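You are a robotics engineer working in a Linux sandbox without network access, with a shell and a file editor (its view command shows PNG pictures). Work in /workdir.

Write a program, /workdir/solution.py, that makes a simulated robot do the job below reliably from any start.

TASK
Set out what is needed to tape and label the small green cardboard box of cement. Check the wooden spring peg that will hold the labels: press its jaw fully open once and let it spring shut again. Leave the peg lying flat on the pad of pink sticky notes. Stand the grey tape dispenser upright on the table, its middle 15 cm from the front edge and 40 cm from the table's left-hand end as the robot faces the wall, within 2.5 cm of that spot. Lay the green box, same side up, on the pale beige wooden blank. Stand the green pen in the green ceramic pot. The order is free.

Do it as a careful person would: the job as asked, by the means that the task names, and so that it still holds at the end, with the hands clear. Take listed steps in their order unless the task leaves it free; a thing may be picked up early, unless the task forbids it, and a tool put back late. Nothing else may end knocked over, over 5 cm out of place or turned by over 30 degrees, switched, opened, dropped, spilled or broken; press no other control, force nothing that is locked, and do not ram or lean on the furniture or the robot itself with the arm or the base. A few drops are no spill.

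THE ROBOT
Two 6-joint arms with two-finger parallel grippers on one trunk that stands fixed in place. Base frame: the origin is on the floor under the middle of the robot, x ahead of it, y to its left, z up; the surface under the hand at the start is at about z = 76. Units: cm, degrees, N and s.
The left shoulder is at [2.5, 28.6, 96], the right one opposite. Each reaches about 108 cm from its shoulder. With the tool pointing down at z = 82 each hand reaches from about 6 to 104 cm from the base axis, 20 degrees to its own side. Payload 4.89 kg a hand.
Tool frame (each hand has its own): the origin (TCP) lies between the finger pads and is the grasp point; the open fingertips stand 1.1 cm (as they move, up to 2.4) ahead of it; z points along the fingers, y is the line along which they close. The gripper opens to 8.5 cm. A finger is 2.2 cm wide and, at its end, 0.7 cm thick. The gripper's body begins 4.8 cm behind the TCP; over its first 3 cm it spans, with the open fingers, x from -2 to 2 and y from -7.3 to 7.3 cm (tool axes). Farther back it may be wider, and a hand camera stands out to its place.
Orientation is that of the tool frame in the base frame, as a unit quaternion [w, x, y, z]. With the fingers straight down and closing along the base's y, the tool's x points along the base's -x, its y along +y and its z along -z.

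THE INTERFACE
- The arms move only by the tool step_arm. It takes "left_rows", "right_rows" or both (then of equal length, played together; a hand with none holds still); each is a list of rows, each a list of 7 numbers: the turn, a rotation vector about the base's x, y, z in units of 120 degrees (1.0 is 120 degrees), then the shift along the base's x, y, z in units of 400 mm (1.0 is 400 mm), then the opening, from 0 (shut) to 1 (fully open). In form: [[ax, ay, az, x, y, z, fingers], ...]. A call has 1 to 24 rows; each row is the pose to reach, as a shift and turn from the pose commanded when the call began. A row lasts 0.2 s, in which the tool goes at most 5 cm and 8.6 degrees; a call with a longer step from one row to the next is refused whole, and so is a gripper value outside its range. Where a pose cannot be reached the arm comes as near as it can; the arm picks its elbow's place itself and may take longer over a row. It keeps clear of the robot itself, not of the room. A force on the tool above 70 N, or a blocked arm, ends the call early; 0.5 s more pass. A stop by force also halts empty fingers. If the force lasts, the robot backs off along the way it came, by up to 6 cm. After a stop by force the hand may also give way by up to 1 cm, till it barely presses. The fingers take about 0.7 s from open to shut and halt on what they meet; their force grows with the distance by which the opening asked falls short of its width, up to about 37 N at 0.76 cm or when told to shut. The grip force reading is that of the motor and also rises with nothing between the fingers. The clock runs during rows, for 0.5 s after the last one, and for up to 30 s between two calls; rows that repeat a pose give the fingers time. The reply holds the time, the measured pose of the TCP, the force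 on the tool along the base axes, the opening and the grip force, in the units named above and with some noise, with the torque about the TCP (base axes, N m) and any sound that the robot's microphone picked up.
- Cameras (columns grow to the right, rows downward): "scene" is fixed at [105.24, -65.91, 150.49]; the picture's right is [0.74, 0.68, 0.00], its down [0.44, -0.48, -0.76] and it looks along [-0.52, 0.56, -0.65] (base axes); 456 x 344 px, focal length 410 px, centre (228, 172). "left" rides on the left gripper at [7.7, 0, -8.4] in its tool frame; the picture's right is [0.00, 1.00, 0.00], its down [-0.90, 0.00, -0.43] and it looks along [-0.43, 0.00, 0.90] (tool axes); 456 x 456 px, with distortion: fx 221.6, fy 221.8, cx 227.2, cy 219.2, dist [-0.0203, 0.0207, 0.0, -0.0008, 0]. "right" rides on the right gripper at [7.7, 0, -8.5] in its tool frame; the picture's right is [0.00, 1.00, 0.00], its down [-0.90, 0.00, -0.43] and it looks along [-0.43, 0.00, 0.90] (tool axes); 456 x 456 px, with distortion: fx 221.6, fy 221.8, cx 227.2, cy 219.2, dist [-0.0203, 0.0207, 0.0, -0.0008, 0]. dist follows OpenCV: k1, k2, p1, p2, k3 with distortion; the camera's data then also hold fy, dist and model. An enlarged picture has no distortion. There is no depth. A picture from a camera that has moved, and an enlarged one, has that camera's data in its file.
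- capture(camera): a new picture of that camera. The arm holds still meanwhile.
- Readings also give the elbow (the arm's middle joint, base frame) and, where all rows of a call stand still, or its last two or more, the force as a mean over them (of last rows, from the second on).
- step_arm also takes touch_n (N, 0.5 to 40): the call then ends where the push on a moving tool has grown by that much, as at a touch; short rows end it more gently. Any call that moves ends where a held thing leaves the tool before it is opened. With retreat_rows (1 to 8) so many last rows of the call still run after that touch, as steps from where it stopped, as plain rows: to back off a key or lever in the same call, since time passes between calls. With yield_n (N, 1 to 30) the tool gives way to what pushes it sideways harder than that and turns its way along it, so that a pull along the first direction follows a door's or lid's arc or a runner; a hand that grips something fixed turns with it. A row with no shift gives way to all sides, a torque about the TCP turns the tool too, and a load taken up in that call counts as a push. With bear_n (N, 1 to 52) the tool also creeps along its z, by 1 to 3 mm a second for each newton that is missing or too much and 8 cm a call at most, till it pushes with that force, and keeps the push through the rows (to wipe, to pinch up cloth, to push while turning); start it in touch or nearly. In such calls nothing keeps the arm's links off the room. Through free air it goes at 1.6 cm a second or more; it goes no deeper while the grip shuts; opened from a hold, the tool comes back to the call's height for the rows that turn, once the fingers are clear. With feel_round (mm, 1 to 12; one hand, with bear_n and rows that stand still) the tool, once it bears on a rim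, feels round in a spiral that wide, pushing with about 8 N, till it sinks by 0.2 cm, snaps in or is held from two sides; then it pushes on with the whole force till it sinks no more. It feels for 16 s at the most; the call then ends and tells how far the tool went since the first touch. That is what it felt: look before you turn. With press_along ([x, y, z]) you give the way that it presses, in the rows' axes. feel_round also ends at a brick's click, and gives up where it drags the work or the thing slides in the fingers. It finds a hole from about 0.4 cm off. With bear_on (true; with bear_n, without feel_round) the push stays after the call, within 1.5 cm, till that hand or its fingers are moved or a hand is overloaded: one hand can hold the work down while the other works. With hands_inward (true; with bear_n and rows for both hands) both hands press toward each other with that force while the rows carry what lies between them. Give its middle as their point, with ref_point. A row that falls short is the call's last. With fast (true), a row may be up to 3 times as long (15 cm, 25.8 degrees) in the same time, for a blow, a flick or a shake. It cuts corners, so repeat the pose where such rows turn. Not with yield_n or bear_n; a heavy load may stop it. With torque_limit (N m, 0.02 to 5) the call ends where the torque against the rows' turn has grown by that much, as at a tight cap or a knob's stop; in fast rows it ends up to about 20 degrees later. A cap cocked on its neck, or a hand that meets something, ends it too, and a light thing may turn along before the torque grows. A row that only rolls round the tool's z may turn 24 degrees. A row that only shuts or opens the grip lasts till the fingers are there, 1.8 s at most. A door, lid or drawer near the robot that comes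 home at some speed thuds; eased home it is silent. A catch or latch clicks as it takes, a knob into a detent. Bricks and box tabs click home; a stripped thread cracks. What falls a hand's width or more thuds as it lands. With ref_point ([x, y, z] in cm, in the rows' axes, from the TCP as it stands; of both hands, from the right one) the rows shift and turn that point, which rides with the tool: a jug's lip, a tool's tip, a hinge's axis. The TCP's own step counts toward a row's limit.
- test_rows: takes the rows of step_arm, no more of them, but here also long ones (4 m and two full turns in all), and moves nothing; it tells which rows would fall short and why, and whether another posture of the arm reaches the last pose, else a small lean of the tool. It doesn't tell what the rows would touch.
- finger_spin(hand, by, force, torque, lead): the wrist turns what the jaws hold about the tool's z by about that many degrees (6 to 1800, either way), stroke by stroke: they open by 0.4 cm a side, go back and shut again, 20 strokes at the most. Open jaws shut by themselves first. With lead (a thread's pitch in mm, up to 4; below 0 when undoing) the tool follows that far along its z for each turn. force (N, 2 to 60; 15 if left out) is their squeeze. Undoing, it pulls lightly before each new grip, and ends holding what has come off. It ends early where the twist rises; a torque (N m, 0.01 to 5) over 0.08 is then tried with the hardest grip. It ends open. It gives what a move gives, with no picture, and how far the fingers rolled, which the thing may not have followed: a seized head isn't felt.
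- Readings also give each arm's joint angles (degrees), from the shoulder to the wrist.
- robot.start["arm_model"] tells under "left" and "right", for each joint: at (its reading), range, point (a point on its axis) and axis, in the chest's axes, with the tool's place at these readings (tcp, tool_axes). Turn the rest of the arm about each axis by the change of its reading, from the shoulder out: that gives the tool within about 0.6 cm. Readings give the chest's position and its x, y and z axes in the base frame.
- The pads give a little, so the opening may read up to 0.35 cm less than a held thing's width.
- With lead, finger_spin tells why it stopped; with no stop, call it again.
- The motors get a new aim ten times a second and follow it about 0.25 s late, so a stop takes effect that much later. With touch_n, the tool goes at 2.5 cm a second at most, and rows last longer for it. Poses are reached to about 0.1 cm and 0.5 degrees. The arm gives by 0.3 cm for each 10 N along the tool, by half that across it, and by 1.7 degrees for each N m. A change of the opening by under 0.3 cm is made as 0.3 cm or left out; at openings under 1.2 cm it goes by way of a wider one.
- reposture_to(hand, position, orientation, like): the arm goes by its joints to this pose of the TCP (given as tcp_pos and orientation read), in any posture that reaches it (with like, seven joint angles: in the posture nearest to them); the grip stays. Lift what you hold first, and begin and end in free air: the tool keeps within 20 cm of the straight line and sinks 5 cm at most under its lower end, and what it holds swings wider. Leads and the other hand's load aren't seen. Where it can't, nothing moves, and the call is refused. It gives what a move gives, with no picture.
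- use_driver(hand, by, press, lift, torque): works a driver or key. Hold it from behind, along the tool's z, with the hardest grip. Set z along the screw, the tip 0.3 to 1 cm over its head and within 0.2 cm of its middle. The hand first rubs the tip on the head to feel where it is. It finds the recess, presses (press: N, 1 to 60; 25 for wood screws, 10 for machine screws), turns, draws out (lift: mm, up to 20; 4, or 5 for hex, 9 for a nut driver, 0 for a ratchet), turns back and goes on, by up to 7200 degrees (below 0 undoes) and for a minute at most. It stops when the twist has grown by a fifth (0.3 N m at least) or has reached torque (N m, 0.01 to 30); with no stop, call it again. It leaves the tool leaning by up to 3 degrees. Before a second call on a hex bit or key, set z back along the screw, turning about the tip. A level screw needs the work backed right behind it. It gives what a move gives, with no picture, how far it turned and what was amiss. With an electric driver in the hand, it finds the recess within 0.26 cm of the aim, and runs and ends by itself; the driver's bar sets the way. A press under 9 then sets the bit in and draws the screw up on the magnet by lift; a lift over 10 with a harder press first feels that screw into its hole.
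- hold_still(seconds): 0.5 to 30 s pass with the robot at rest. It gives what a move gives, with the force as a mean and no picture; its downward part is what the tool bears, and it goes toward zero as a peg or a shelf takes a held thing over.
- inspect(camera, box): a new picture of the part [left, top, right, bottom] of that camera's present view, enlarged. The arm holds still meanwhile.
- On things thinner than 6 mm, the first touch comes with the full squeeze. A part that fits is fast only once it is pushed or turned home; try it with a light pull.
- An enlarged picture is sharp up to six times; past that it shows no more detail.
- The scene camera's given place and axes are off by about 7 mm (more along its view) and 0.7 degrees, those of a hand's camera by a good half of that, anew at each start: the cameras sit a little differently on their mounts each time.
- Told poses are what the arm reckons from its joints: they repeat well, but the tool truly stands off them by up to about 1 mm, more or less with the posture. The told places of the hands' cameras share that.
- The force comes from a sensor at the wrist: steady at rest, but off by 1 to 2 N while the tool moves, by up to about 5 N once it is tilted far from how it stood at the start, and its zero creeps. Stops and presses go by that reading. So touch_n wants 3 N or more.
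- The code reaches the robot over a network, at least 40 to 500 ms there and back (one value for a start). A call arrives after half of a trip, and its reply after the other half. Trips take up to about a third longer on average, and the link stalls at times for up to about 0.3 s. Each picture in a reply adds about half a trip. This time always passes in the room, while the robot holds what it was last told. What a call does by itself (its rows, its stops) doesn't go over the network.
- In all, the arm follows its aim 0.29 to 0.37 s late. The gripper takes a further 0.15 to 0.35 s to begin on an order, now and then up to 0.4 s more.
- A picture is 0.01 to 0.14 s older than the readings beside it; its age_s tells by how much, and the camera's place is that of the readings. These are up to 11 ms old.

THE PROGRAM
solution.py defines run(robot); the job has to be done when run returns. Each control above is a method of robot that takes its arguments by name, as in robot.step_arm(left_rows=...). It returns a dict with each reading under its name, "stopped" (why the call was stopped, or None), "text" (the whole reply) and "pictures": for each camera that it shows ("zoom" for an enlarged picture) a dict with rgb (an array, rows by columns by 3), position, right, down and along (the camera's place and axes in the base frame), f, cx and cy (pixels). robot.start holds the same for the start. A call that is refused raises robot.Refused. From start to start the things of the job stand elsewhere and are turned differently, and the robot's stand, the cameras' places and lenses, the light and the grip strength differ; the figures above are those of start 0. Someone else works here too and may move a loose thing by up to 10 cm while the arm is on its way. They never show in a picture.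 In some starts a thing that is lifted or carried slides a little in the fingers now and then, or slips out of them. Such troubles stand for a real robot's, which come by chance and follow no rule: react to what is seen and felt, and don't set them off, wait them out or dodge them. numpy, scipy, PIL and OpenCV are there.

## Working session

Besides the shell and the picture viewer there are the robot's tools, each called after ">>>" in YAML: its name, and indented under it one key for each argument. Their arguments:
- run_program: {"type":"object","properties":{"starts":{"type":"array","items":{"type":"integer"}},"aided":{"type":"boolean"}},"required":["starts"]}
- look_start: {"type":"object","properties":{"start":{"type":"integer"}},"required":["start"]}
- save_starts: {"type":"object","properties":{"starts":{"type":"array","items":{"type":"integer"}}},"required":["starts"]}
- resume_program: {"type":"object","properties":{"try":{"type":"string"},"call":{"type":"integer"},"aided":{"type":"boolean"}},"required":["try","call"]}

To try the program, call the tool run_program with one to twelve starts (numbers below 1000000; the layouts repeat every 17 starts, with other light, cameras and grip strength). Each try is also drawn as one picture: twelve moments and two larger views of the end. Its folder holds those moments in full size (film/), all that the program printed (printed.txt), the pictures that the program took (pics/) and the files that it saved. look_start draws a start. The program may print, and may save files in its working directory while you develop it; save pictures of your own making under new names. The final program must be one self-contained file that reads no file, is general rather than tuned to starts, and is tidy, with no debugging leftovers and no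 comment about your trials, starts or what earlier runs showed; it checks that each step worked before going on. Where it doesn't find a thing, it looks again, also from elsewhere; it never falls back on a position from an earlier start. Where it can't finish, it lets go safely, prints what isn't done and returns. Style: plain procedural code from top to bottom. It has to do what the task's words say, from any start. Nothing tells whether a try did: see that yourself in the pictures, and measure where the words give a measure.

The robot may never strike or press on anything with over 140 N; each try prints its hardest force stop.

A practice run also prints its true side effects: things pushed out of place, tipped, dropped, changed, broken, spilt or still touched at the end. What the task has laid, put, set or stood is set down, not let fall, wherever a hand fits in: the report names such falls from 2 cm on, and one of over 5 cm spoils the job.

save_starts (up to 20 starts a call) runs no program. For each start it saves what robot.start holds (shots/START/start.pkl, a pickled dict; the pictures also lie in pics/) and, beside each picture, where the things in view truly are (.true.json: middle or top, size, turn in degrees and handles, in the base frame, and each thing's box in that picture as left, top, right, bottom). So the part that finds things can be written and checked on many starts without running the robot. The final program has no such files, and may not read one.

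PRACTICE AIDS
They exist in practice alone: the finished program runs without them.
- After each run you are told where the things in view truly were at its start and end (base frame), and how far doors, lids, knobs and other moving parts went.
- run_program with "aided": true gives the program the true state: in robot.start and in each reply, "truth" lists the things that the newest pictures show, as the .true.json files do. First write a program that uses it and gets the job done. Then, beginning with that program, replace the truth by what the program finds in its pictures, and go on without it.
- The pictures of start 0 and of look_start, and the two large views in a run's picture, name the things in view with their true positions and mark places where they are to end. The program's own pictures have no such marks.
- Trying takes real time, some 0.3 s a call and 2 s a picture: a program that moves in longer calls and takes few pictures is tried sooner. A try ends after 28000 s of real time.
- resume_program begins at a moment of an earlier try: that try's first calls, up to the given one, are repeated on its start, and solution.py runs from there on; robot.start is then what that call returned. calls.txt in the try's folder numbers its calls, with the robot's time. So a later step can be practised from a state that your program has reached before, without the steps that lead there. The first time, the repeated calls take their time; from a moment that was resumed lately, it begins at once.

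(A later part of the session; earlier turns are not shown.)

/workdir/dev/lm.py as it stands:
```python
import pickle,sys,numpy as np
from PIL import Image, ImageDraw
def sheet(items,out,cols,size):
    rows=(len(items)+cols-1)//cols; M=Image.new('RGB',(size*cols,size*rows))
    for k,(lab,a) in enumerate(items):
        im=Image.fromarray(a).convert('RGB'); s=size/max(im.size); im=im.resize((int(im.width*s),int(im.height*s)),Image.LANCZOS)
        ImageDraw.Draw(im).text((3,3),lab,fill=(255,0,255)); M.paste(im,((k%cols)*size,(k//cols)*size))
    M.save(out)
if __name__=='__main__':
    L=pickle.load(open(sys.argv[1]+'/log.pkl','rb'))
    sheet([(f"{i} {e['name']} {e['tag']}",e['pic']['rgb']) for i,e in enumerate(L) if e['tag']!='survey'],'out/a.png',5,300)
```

View /workdir/out/a.png

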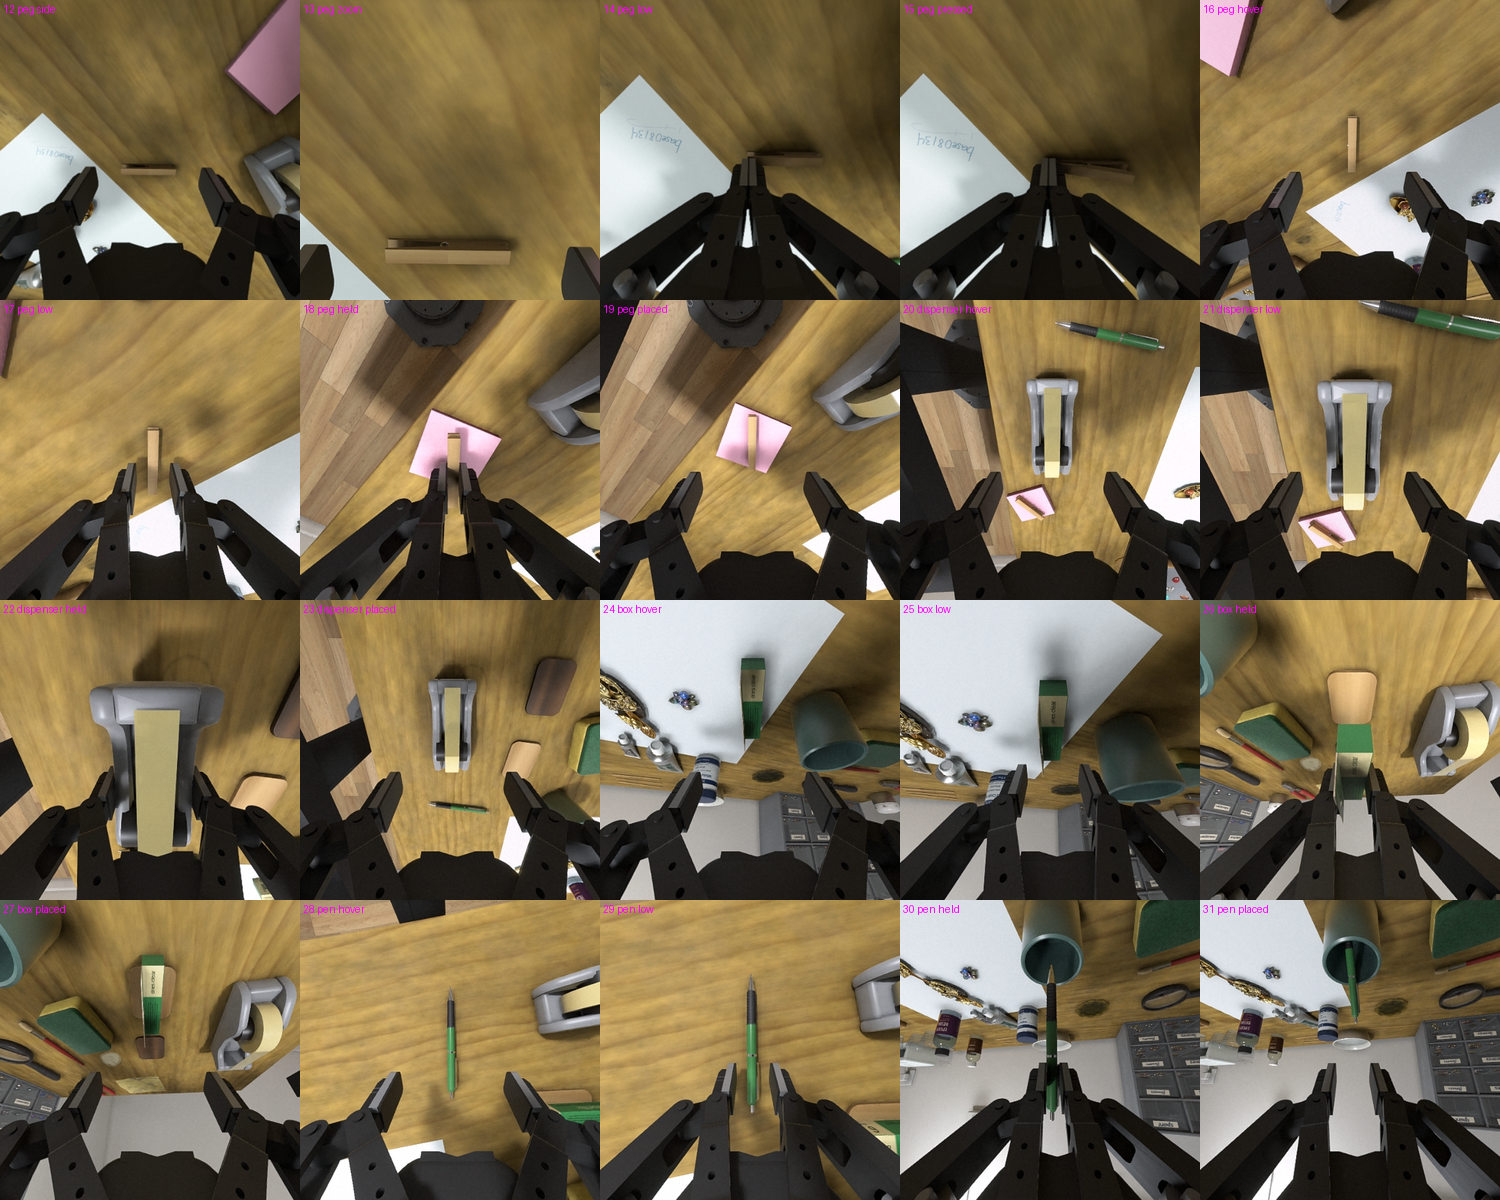

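```bash
cd /workdir; cat > dev/data.py <<'E'
import pickle,glob,numpy as np
TRUE = {"peg": "spring peg", "pad": "sticky notes", "dispenser": "tape dispenser", "box": "cement box", "blank": "wood blank", "pen": "pen", "pot": "stick pot"}
def runs(pat='runs/*/log.pkl'):
    for f in sorted(glob.glob('/workdir/'+pat)):
        L=pickle.load(open(f,'rb'))
        if not L or 'name' not in L[0] or not L[0].get('truth'): continue
        tf=[t for e in L for t in e['truth'] if t['name']=='table front'][0]['top']
        for e in L:
            e['tf']=tf; e['T']={}
            for t in e['truth']:
                if t['name']=='wood blank' and abs(t['centre'][0]-tf[0]-17)<0.3 and abs(t['centre'][1]-tf[1]-46)<0.3: continue
                for k,v in TRUE.items():
                    if t['name']==v and 'centre' in t:
                        e['T'][k]=np.array([*t['centre'][:2],t['foot_top_z'][0],t['yaw']+(180 if k=='pen' else 0),t['tilt']])
        yield f.split('/')[-2],L
E
cat > dev/cs.py <<'E'
import sys; sys.path.insert(0,'dev')
from data import *
import cv2,math
def proj(p,P):
    d=P-p['position']; z=d@p['along']; x=d@p['right']/z; y=d@p['down']/z
    if 'dist' in p:
        k=p['dist']; r=x*x+y*y; s=1+k[0]*r+k[1]*r*r; x,y=x*s+k[3]*(r+2*x*x),y*s+2*k[3]*x*y
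    return np.stack([p['cx']+p['f']*x,p['cy']+p.get('fy',p['f'])*y],-1)
R={}
for name,L in runs():
    for e in L:
        if e['tag'] not in('survey','hover','side'): continue
        p=e['pic']; im=np.log(cv2.GaussianBlur(p['rgb'].astype(np.float32),(0,0),0.8)+6)
        F=np.dstack([im[...,0]-im[...,1],im[...,2]-im[...,1],im[...,1]])
        m=(F[...,0]>0.03)&(F[...,0]<0.45)&(F[...,1]<-0.4)&(F[...,2]>3.5)
        ref=np.median(F[m],0); R.setdefault('ref',[]).append(ref); F=F-ref
        def add(k,pl,pts,peak=None):
            c,s=math.cos(math.radians(pl[3])),math.sin(math.radians(pl[3]))
            P=np.array(pts,float)@np.array([[c,s,0],[-s,c,0],[0,0,1]])+pl[:3]
            uv=proj(p,P).round().astype(int)
            if (uv<3).any() or (uv[:,0]>452).any() or (uv[:,1]>240).any() or np.linalg.norm(P[0]-p['position'])>52: return
            v=F[uv[:,1],uv[:,0]]
            R.setdefault(k,[]).append(np.median(v,0) if peak is None else v[np.argmax(v@peak)])
        T=e['T']; tf=e['tf']
        lat=np.arange(-.7,.71,.1)
        if 'peg' in T: add('peg',T['peg'],[(0,y,1.2) for y in lat],[1,1,.5]); add('nearpeg',T['peg'],[(0,2,0),(0,-2,0),(2,2,0)])
        if 'pad' in T: add('pad',T['pad'],[(2,2,1),(-2,2,1),(2,-2,1)])
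        if 'blank' in T: add('blank',T['blank'],[(2,1,.6),(-2,1,.6),(0,-1,.6)])
        if 'pen' in T: add('pen',T['pen'],[(2,y,.55) for y in lat],[-1,0,0]); add('grip',T['pen'],[(-4,y,.55) for y in lat],[0,0,-1])
        if 'box' in T: add('box+',T['box'],[(3,0,2.2),(2,0,2.2),(4,0,2.2)]); add('box-',T['box'],[(-3,0,2.2),(-3.5,0,2.2),(-4,0,2.2)])
        if 'pot' in T: add('pot',T['pot'],[(1,0,7.5),(0,1,7.5),(-1,0,7.5)]); add('potwall',T['pot'],[(1,0,2),(0,1,2),(-1,0,2),(0,-1,2)])
        if 'dispenser' in T: add('disp',T['dispenser'],[(0,2.2,2.5),(0,-2.2,2.5),(6.5,0,2),(-6.5,2,3),(-6.5,-2,3)]); add('tape',T['dispenser'],[(0,0,6.5),(2,0,7),(-2,0,6.3)])
        o=np.array([tf[0]-53,tf[1]+20,76,0])
        add('paper',o,[(72,-30,0),(73,-28,0),(72,-15,0)]); add('sponge',o,[(80,17,3.2),(81,17,3.2),(80,19,3.2)]); add('dark',o,[(70,26,.6),(70,28,.6),(70,24,.6)])
        add('cloth',o,[(76,49,0),(73,49,0),(79,52,0)]); add('stain',o,[(81,30,0),(80.5,29,0),(80,30,0)]); add('floor',o,[(34,0,0),(35,3,0),(33,-3,0)]); add('floorL',o,[(50,66,0),(47,67,0),(52,65,0)])
        for q in [(44,30),(44,-10),(60,45),(50,-55)]: add('wood',o,[(*q,0)])
np.set_printoptions(precision=2,suppress=True,linewidth=200)
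for k,v in R.items():
    q=np.percentile(np.array(v),[2,15,50,85,98],axis=0).T; print(f'{k:8}{len(v):4} a',q[0],'b',q[1],'l',q[2])
E
python3 dev/cs.py
```

```text
ref      154 a [0.14 0.16 0.18 0.21 0.24] b [-0.61 -0.59 -0.56 -0.54 -0.52] l [4.41 4.56 4.75 4.89 4.96]
floorL    14 a [-0.01 -0.    0.01  0.02  0.05] b [0.22 0.23 0.24 0.25 0.28] l [-0.59 -0.51 -0.3  -0.28 -0.21]
wood     117 a [-0.02 -0.02 -0.    0.01  0.01] b [-0.05 -0.02  0.01  0.05  0.06] l [-0.3  -0.12  0.    0.15  0.21]
peg       43 a [-0.05 -0.03 -0.02  0.    0.03] b [0.16 0.2  0.21 0.23 0.35] l [-0.15  0.12  0.33  0.42  0.49]
nearpeg   42 a [-0.01 -0.    0.    0.01  0.03] b [-0.06 -0.03  0.    0.04  0.19] l [-0.31 -0.18 -0.01  0.09  0.23]
pad       28 a [-0.04  0.02  0.07  0.1   0.14] b [0.64 0.65 0.66 0.67 0.68] l [0.1  0.2  0.48 0.54 0.58]
pen       48 a [-0.77 -0.73 -0.63 -0.51 -0.44] b [0.01 0.04 0.08 0.18 0.25] l [-0.44 -0.18  0.01  0.13  0.23]
grip      42 a [-0.19 -0.13 -0.1  -0.08 -0.05] b [0.24 0.3  0.37 0.44 0.54] l [-1.61 -1.24 -0.84 -0.67 -0.61]
disp      25 a [-0.22 -0.21 -0.2  -0.16 -0.12] b [0.33 0.47 0.55 0.57 0.58] l [-0.51 -0.28  0.2   0.27  0.27]
tape      36 a [-0.14 -0.14 -0.13 -0.12 -0.11] b [0.15 0.16 0.18 0.19 0.21] l [0.17 0.25 0.3  0.36 0.39]
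floor     21 a [-0.15 -0.12 -0.02  0.02  0.04] b [0.17 0.18 0.27 0.41 0.46] l [-1.26 -0.94 -0.16  0.08  0.11]
blank     30 a [-0.02 -0.02 -0.01 -0.    0.  ] b [0.14 0.14 0.16 0.2  0.21] l [0.15 0.24 0.28 0.34 0.41]
sponge    32 a [-0.76 -0.73 -0.69 -0.63 -0.61] b [0.17 0.17 0.19 0.24 0.25] l [-0.31 -0.24 -0.18 -0.15 -0.11]
dark      27 a [-0.09 -0.07 -0.01  0.05  0.06] b [0.28 0.3  0.36 0.43 0.45] l [-0.84 -0.75 -0.56 -0.31 -0.28]
cloth     12 a [-0.1  -0.09 -0.09 -0.08 -0.08] b [-0.07 -0.07 -0.06 -0.06 -0.05] l [0.32 0.34 0.36 0.38 0.4 ]
stain     26 a [-0.16 -0.16 -0.15 -0.04 -0.  ] b [0.16 0.23 0.35 0.36 0.37] l [0.13 0.25 0.44 0.49 0.5 ]
pot       29 a [-0.6  -0.55 -0.52 -0.51 -0.46] b [0.38 0.43 0.5  0.51 0.54] l [-1.66 -1.51 -0.86 -0.71 -0.64]
potwall   31 a [-0.61 -0.51 -0.41 -0.34 -0.21] b [0.19 0.4  0.46 0.49 0.52] l [-1.56 -1.28 -0.82 -0.3  -0.13]
paper     31 a [-0.24 -0.23 -0.23 -0.21 -0.17] b [0.53 0.54 0.56 0.56 0.57] l [0.56 0.58 0.67 0.77 0.81]
box+      28 a [-0.22 -0.18 -0.17 -0.16 -0.16] b [0.21 0.25 0.26 0.3  0.33] l [-0.1   0.18  0.36  0.53  0.62]
box-      28 a [-0.94 -0.89 -0.82 -0.69 -0.42] b [0.04 0.05 0.1  0.17 0.27] l [-0.57 -0.22 -0.1   0.09  0.22]/workdir/dev/cs.py:20: RuntimeWarning: invalid value encountered in cast
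  uv=proj(p,P).round().astype(int)
```

```bash
cd /workdir; cat > dev/fing.py <<'E'
import sys; sys.path.insert(0,'dev')
from data import *
from lm import sheet
import cv2
items=[]
for name,L in list(runs())[:4]:
    for h in ('left','right'):
        ims=[e['pic']['rgb'] for e in L if e['tag']=='survey' and e['hand']==h]
        mx=np.max([i[...,0] for i in ims],0); 
        y=np.max([i[...,0].astype(int)-i[...,2] for i in ims],0).clip(0,127).astype(np.uint8)*2
        items.append((name+h,np.vstack([mx[235:335,110:350],y[235:335,110:350]])))
sheet(items,'out/a.png',4,400)
for name,L in runs():
    p=L[0]['pic'];q=L[1]['pic']; print(name,p['f'],p['cx'],p['cy'],p['dist'],q['f'],q['cx'],q['cy'],L[0]['opening'])
E
python3 dev/fing.py
```

```text
006_start1 221.6 227.2 219.2 [-0.0203  0.0207  0.     -0.0008  0.    ] 221.6 227.2 219.2 8.53
007_start19 221.6 227.2 219.2 [-0.0203  0.0207  0.     -0.0008  0.    ] 221.6 227.2 219.2 8.51
007_start20 221.6 227.2 219.2 [-0.0203  0.0207  0.     -0.0008  0.    ] 221.6 227.2 219.2 8.53
007_start21 221.6 227.2 219.2 [-0.0203  0.0207  0.     -0.0008  0.    ] 221.6 227.2 219.2 8.52
007_start24 221.6 227.2 219.2 [-0.0203  0.0207  0.     -0.0008  0.    ] 221.6 227.2 219.2 8.51
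007_start26 221.6 227.2 219.2 [-0.0203  0.0207  0.     -0.0008  0.    ] 221.6 227.2 219.2 8.53
007_start28 221.6 227.2 219.2 [-0.0203  0.0207  0.     -0.0008  0.    ] 221.6 227.2 219.2 8.53
007_start30 221.6 227.2 219.2 [-0.0203  0.0207  0.     -0.0008  0.    ] 221.6 227.2 219.2 8.52
007_start32 221.6 227.2 219.2 [-0.0203  0.0207  0.     -0.0008  0.    ] 221.6 227.2 219.2 8.52
```

View /workdir/out/a.png

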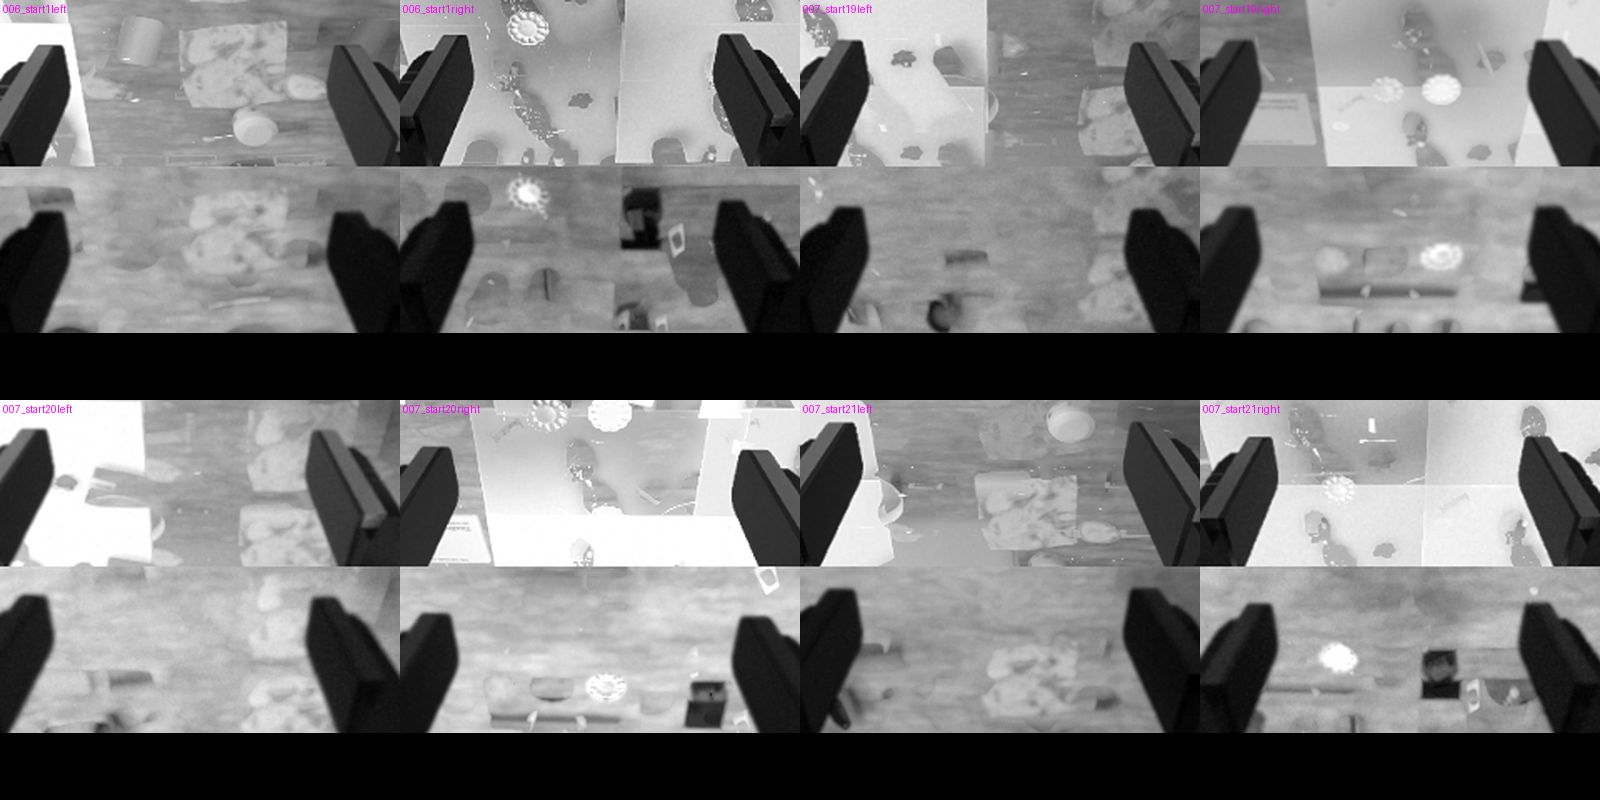

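```bash
cd /workdir; ls; ls dev runs; wc -l dev/*.py; cat dev/a_motion.py
```

```text
dev
out
pics
runs
shots
solution.py
start0
dev:
a_job.py
a_motion.py
a_plan.py
a_truth.py
cs.py
data.py
e1.py
e2.py
e3.py
fake.py
fing.py
lm.py
mont.py
mot.py
rd.py
tbl.py

runs:
002_start0
003_start0
005_start2
006_start1
007_start19
007_start20
007_start21
007_start24
007_start26
007_start28
007_start30
007_start32
  129 dev/a_job.py
  185 dev/a_motion.py
  159 dev/a_plan.py
   53 dev/a_truth.py
   39 dev/cs.py
   15 dev/data.py
   27 dev/e1.py
   62 dev/e2.py
   24 dev/e3.py
   33 dev/fake.py
   14 dev/fing.py
   11 dev/lm.py
   14 dev/mont.py
   40 dev/mot.py
    5 dev/rd.py
   12 dev/tbl.py
  822 total
import math
import numpy as np; np.set_printoptions(suppress=True)

import cv2
import numpy as np
from scipy import ndimage
from scipy.optimize import minimize
from scipy.spatial import cKDTree
from scipy.spatial.transform import Rotation

TABLE_Z = 76.0
HANDS = ("left", "right")
SIDE = {"left": 1.0, "right": -1.0}
FULL_OPENING = 8.5
TRAVEL_Z = TABLE_Z + 20.0

state = {}


class Setback(Exception):
    """A step did not work; the job that it belongs to may be tried again."""


def wrap(angle):
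    return (angle + 180.0) % 360.0 - 180.0


def heading(yaw):
    return np.array([math.cos(math.radians(yaw)), math.sin(math.radians(yaw)), 0.0])


def turned(yaw, pitch=0.0):
    cy, sy, _ = heading(yaw)
    cp, sp, _ = heading(pitch)
    return np.array([[cy * cp, -sy, cy * sp], [sy * cp, cy, sy * sp], [-sp, 0.0, cp]])


def tool_axes(pose):
    return turned(pose[3], 180.0 + pose[4])


def tool_pose(local, target, yaw, pitch):
    """The pose that brings a point of the tool frame to a point of the room."""
    return np.array([*(target - turned(yaw, 180.0 + pitch) @ local), yaw, pitch])


def raised(pose, by):
    return pose + np.array([0.0, 0.0, by, 0.0, 0.0])


def tip_reach(opening):
    """How far the fingertips stand ahead of the TCP."""
    return float(np.interp(opening, [0.0, 2.5, 4.2, 5.9, 8.5], [2.38, 2.38, 2.22, 1.9, 1.08]))


def arm_bearing(hand, wrist):
    dx, dy = wrist[0] - 6.0, wrist[1] - 42.0 * SIDE[hand]
    return math.degrees(math.atan2(dy, dx) + SIDE[hand] * math.asin(13.4 / max(math.hypot(dx, dy), 14.0)))


def unwound(hand, pose):
    """The same pose with its yaw counted the way the wrist has to turn to it."""
    bearing = arm_bearing(hand, pose[:3] - 24.2 * tool_axes(pose)[:, 2])
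    return np.array([*pose[:3], bearing + wrap(pose[3] - bearing), pose[4]])


def wrist_joints(hand, pose):
    axes = tool_axes(pose)
    outer = pose[:3] - 24.2 * axes[:, 2]
    normal = heading(arm_bearing(hand, outer) + 90.0)
    link = np.cross(axes[:, 2], normal)
    return outer, outer - 10.0 * link / np.linalg.norm(link), normal


def in_reach(hand, pose):
    axes = tool_axes(pose)
    outer, inner, normal = wrist_joints(hand, pose)
    arm = inner + 13.4 * SIDE[hand] * normal - np.array([6.0, 42.0 * SIDE[hand], 96.0])
    roll_ok = (outer - inner) @ axes[:, 0] < 9.85
    return 22.0 < np.linalg.norm(arm) < 81.2 and roll_ok and abs(axes[:, 2] @ normal) < 0.85


def reading(hand, name):
    return state["readings"][f"{hand}_{name}"]


def pose_of(hand):
    w, x, y, z = reading(hand, "orientation")
    axes = Rotation.from_quat([x, y, z, w]).as_matrix()
    yaw = math.degrees(math.atan2(-axes[0, 1], axes[1, 1]))
    pitch = math.degrees(math.atan2(axes[2, 0], -axes[2, 2]))
    return unwound(hand, np.array([*reading(hand, "tcp_pos"), yaw, pitch]))


def between(poses, stride, turn):
    """Poses along a chain of straight moves, without the first one."""
    path = []
    for a, b in zip(poses, poses[1:]):
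        count = max(1, math.ceil(max(np.linalg.norm(b[:3] - a[:3]) / stride, np.linalg.norm(b[3:] - a[3:]) / turn)))
        path += [a + (b - a) * (i + 1) / count for i in range(count)]
    return path


def send(rows, **options):
    """Plays rows of [turn in degrees, shift in cm] and tells why they ended early, if they did."""
    scale = np.array([120.0] * 3 + [40.0] * 3)
    for hand in rows:
        grip = state["opening"][hand] / FULL_OPENING
        options[f"{hand}_rows"] = [[*map(float, row / scale), grip] for row in rows[hand]]
    state["readings"] = state["robot"].step_arm(**options)
    stop = state["readings"]["stopped"]
    if stop and "left the tool" in stop:
        raise Setback("it slipped out of the fingers")
    if stop and "touch_n" not in options:
        raise Setback(stop)
    return stop


def follow(paths, **options):
    origin = {hand: pose_of(hand) for hand in paths}
    length = max(len(path) for path in paths.values())
    chunk = 10 if options.get("fast") else 21
    for first in range(0, length, chunk):
        rows = {}
        for hand, path in paths.items():
            poses = [path[min(i, len(path) - 1)] for i in range(first, min(first + chunk, length))]
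            back = tool_axes(origin[hand]).T
            turns = [Rotation.from_matrix(tool_axes(pose) @ back).as_rotvec(degrees=True) for pose in poses]
            rows[hand] = [np.array([*turn, *(pose - origin[hand])[:3]]) for turn, pose in zip(turns, poses)]
            origin[hand] = poses[-1]
        if send(rows, **options):
            return True
    for hand in paths:
        miss = np.abs(pose_of(hand) - unwound(hand, origin[hand]))
        if miss[:3].max() > 1.0 or miss[3:].max() > 4.0:
            raise Setback(f"the {hand} arm fell short of its aim")
    return False


def move(hand, *poses, stride=4.5, turn=8.0, **options):
    """Moves through the poses; True if a touch ended the move."""
    chain = [pose_of(hand)] + [unwound(hand, pose) for pose in poses]
    return follow({hand: between(chain, stride, turn)}, **options)


def sweep(goals):
    """Takes empty hands briskly through free air, all at once."""
    follow({hand: between([pose_of(hand), unwound(hand, np.array(goal, float))], 8.0, 16.0)
            for hand, goal in goals.items()}, fast=True)


def set_opening(hand, opening):
    state["opening"][hand] = opening
    send({hand: [np.zeros(6)]})
    return reading(hand, "grip_width")


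def home_pose(hand):
    return np.array([40.0, 50.0 * SIDE[hand], TABLE_Z + 32.0, 0.0, 0.0])


def rise(hand):
    pose = pose_of(hand)
    if pose[2] < TRAVEL_Z - 1.0:
        move(hand, raised(pose, TRAVEL_Z - pose[2]))


def park(hand):
    if np.linalg.norm(pose_of(hand)[:3] - home_pose(hand)[:3]) > 3.0:
        rise(hand)
        state["opening"][hand] = FULL_OPENING
        sweep({hand: home_pose(hand)})


def travel(hand, pose):
    """Brings the empty, open hand to a pose by way of free air, the other hand out of the way."""
    park("right" if hand == "left" else "left")
    shift = unwound(hand, pose) - pose_of(hand)
    if np.linalg.norm(shift[:2]) > 3.0 or np.abs(shift[3:]).max() > 20.0:
        rise(hand)
        state["opening"][hand] = FULL_OPENING
        sweep({hand: raised(pose, max(0.0, TRAVEL_Z - pose[2]))})
    state["opening"][hand] = FULL_OPENING
    if np.abs(unwound(hand, pose) - pose_of(hand)).max() > 0.3:
        move(hand, pose)
```

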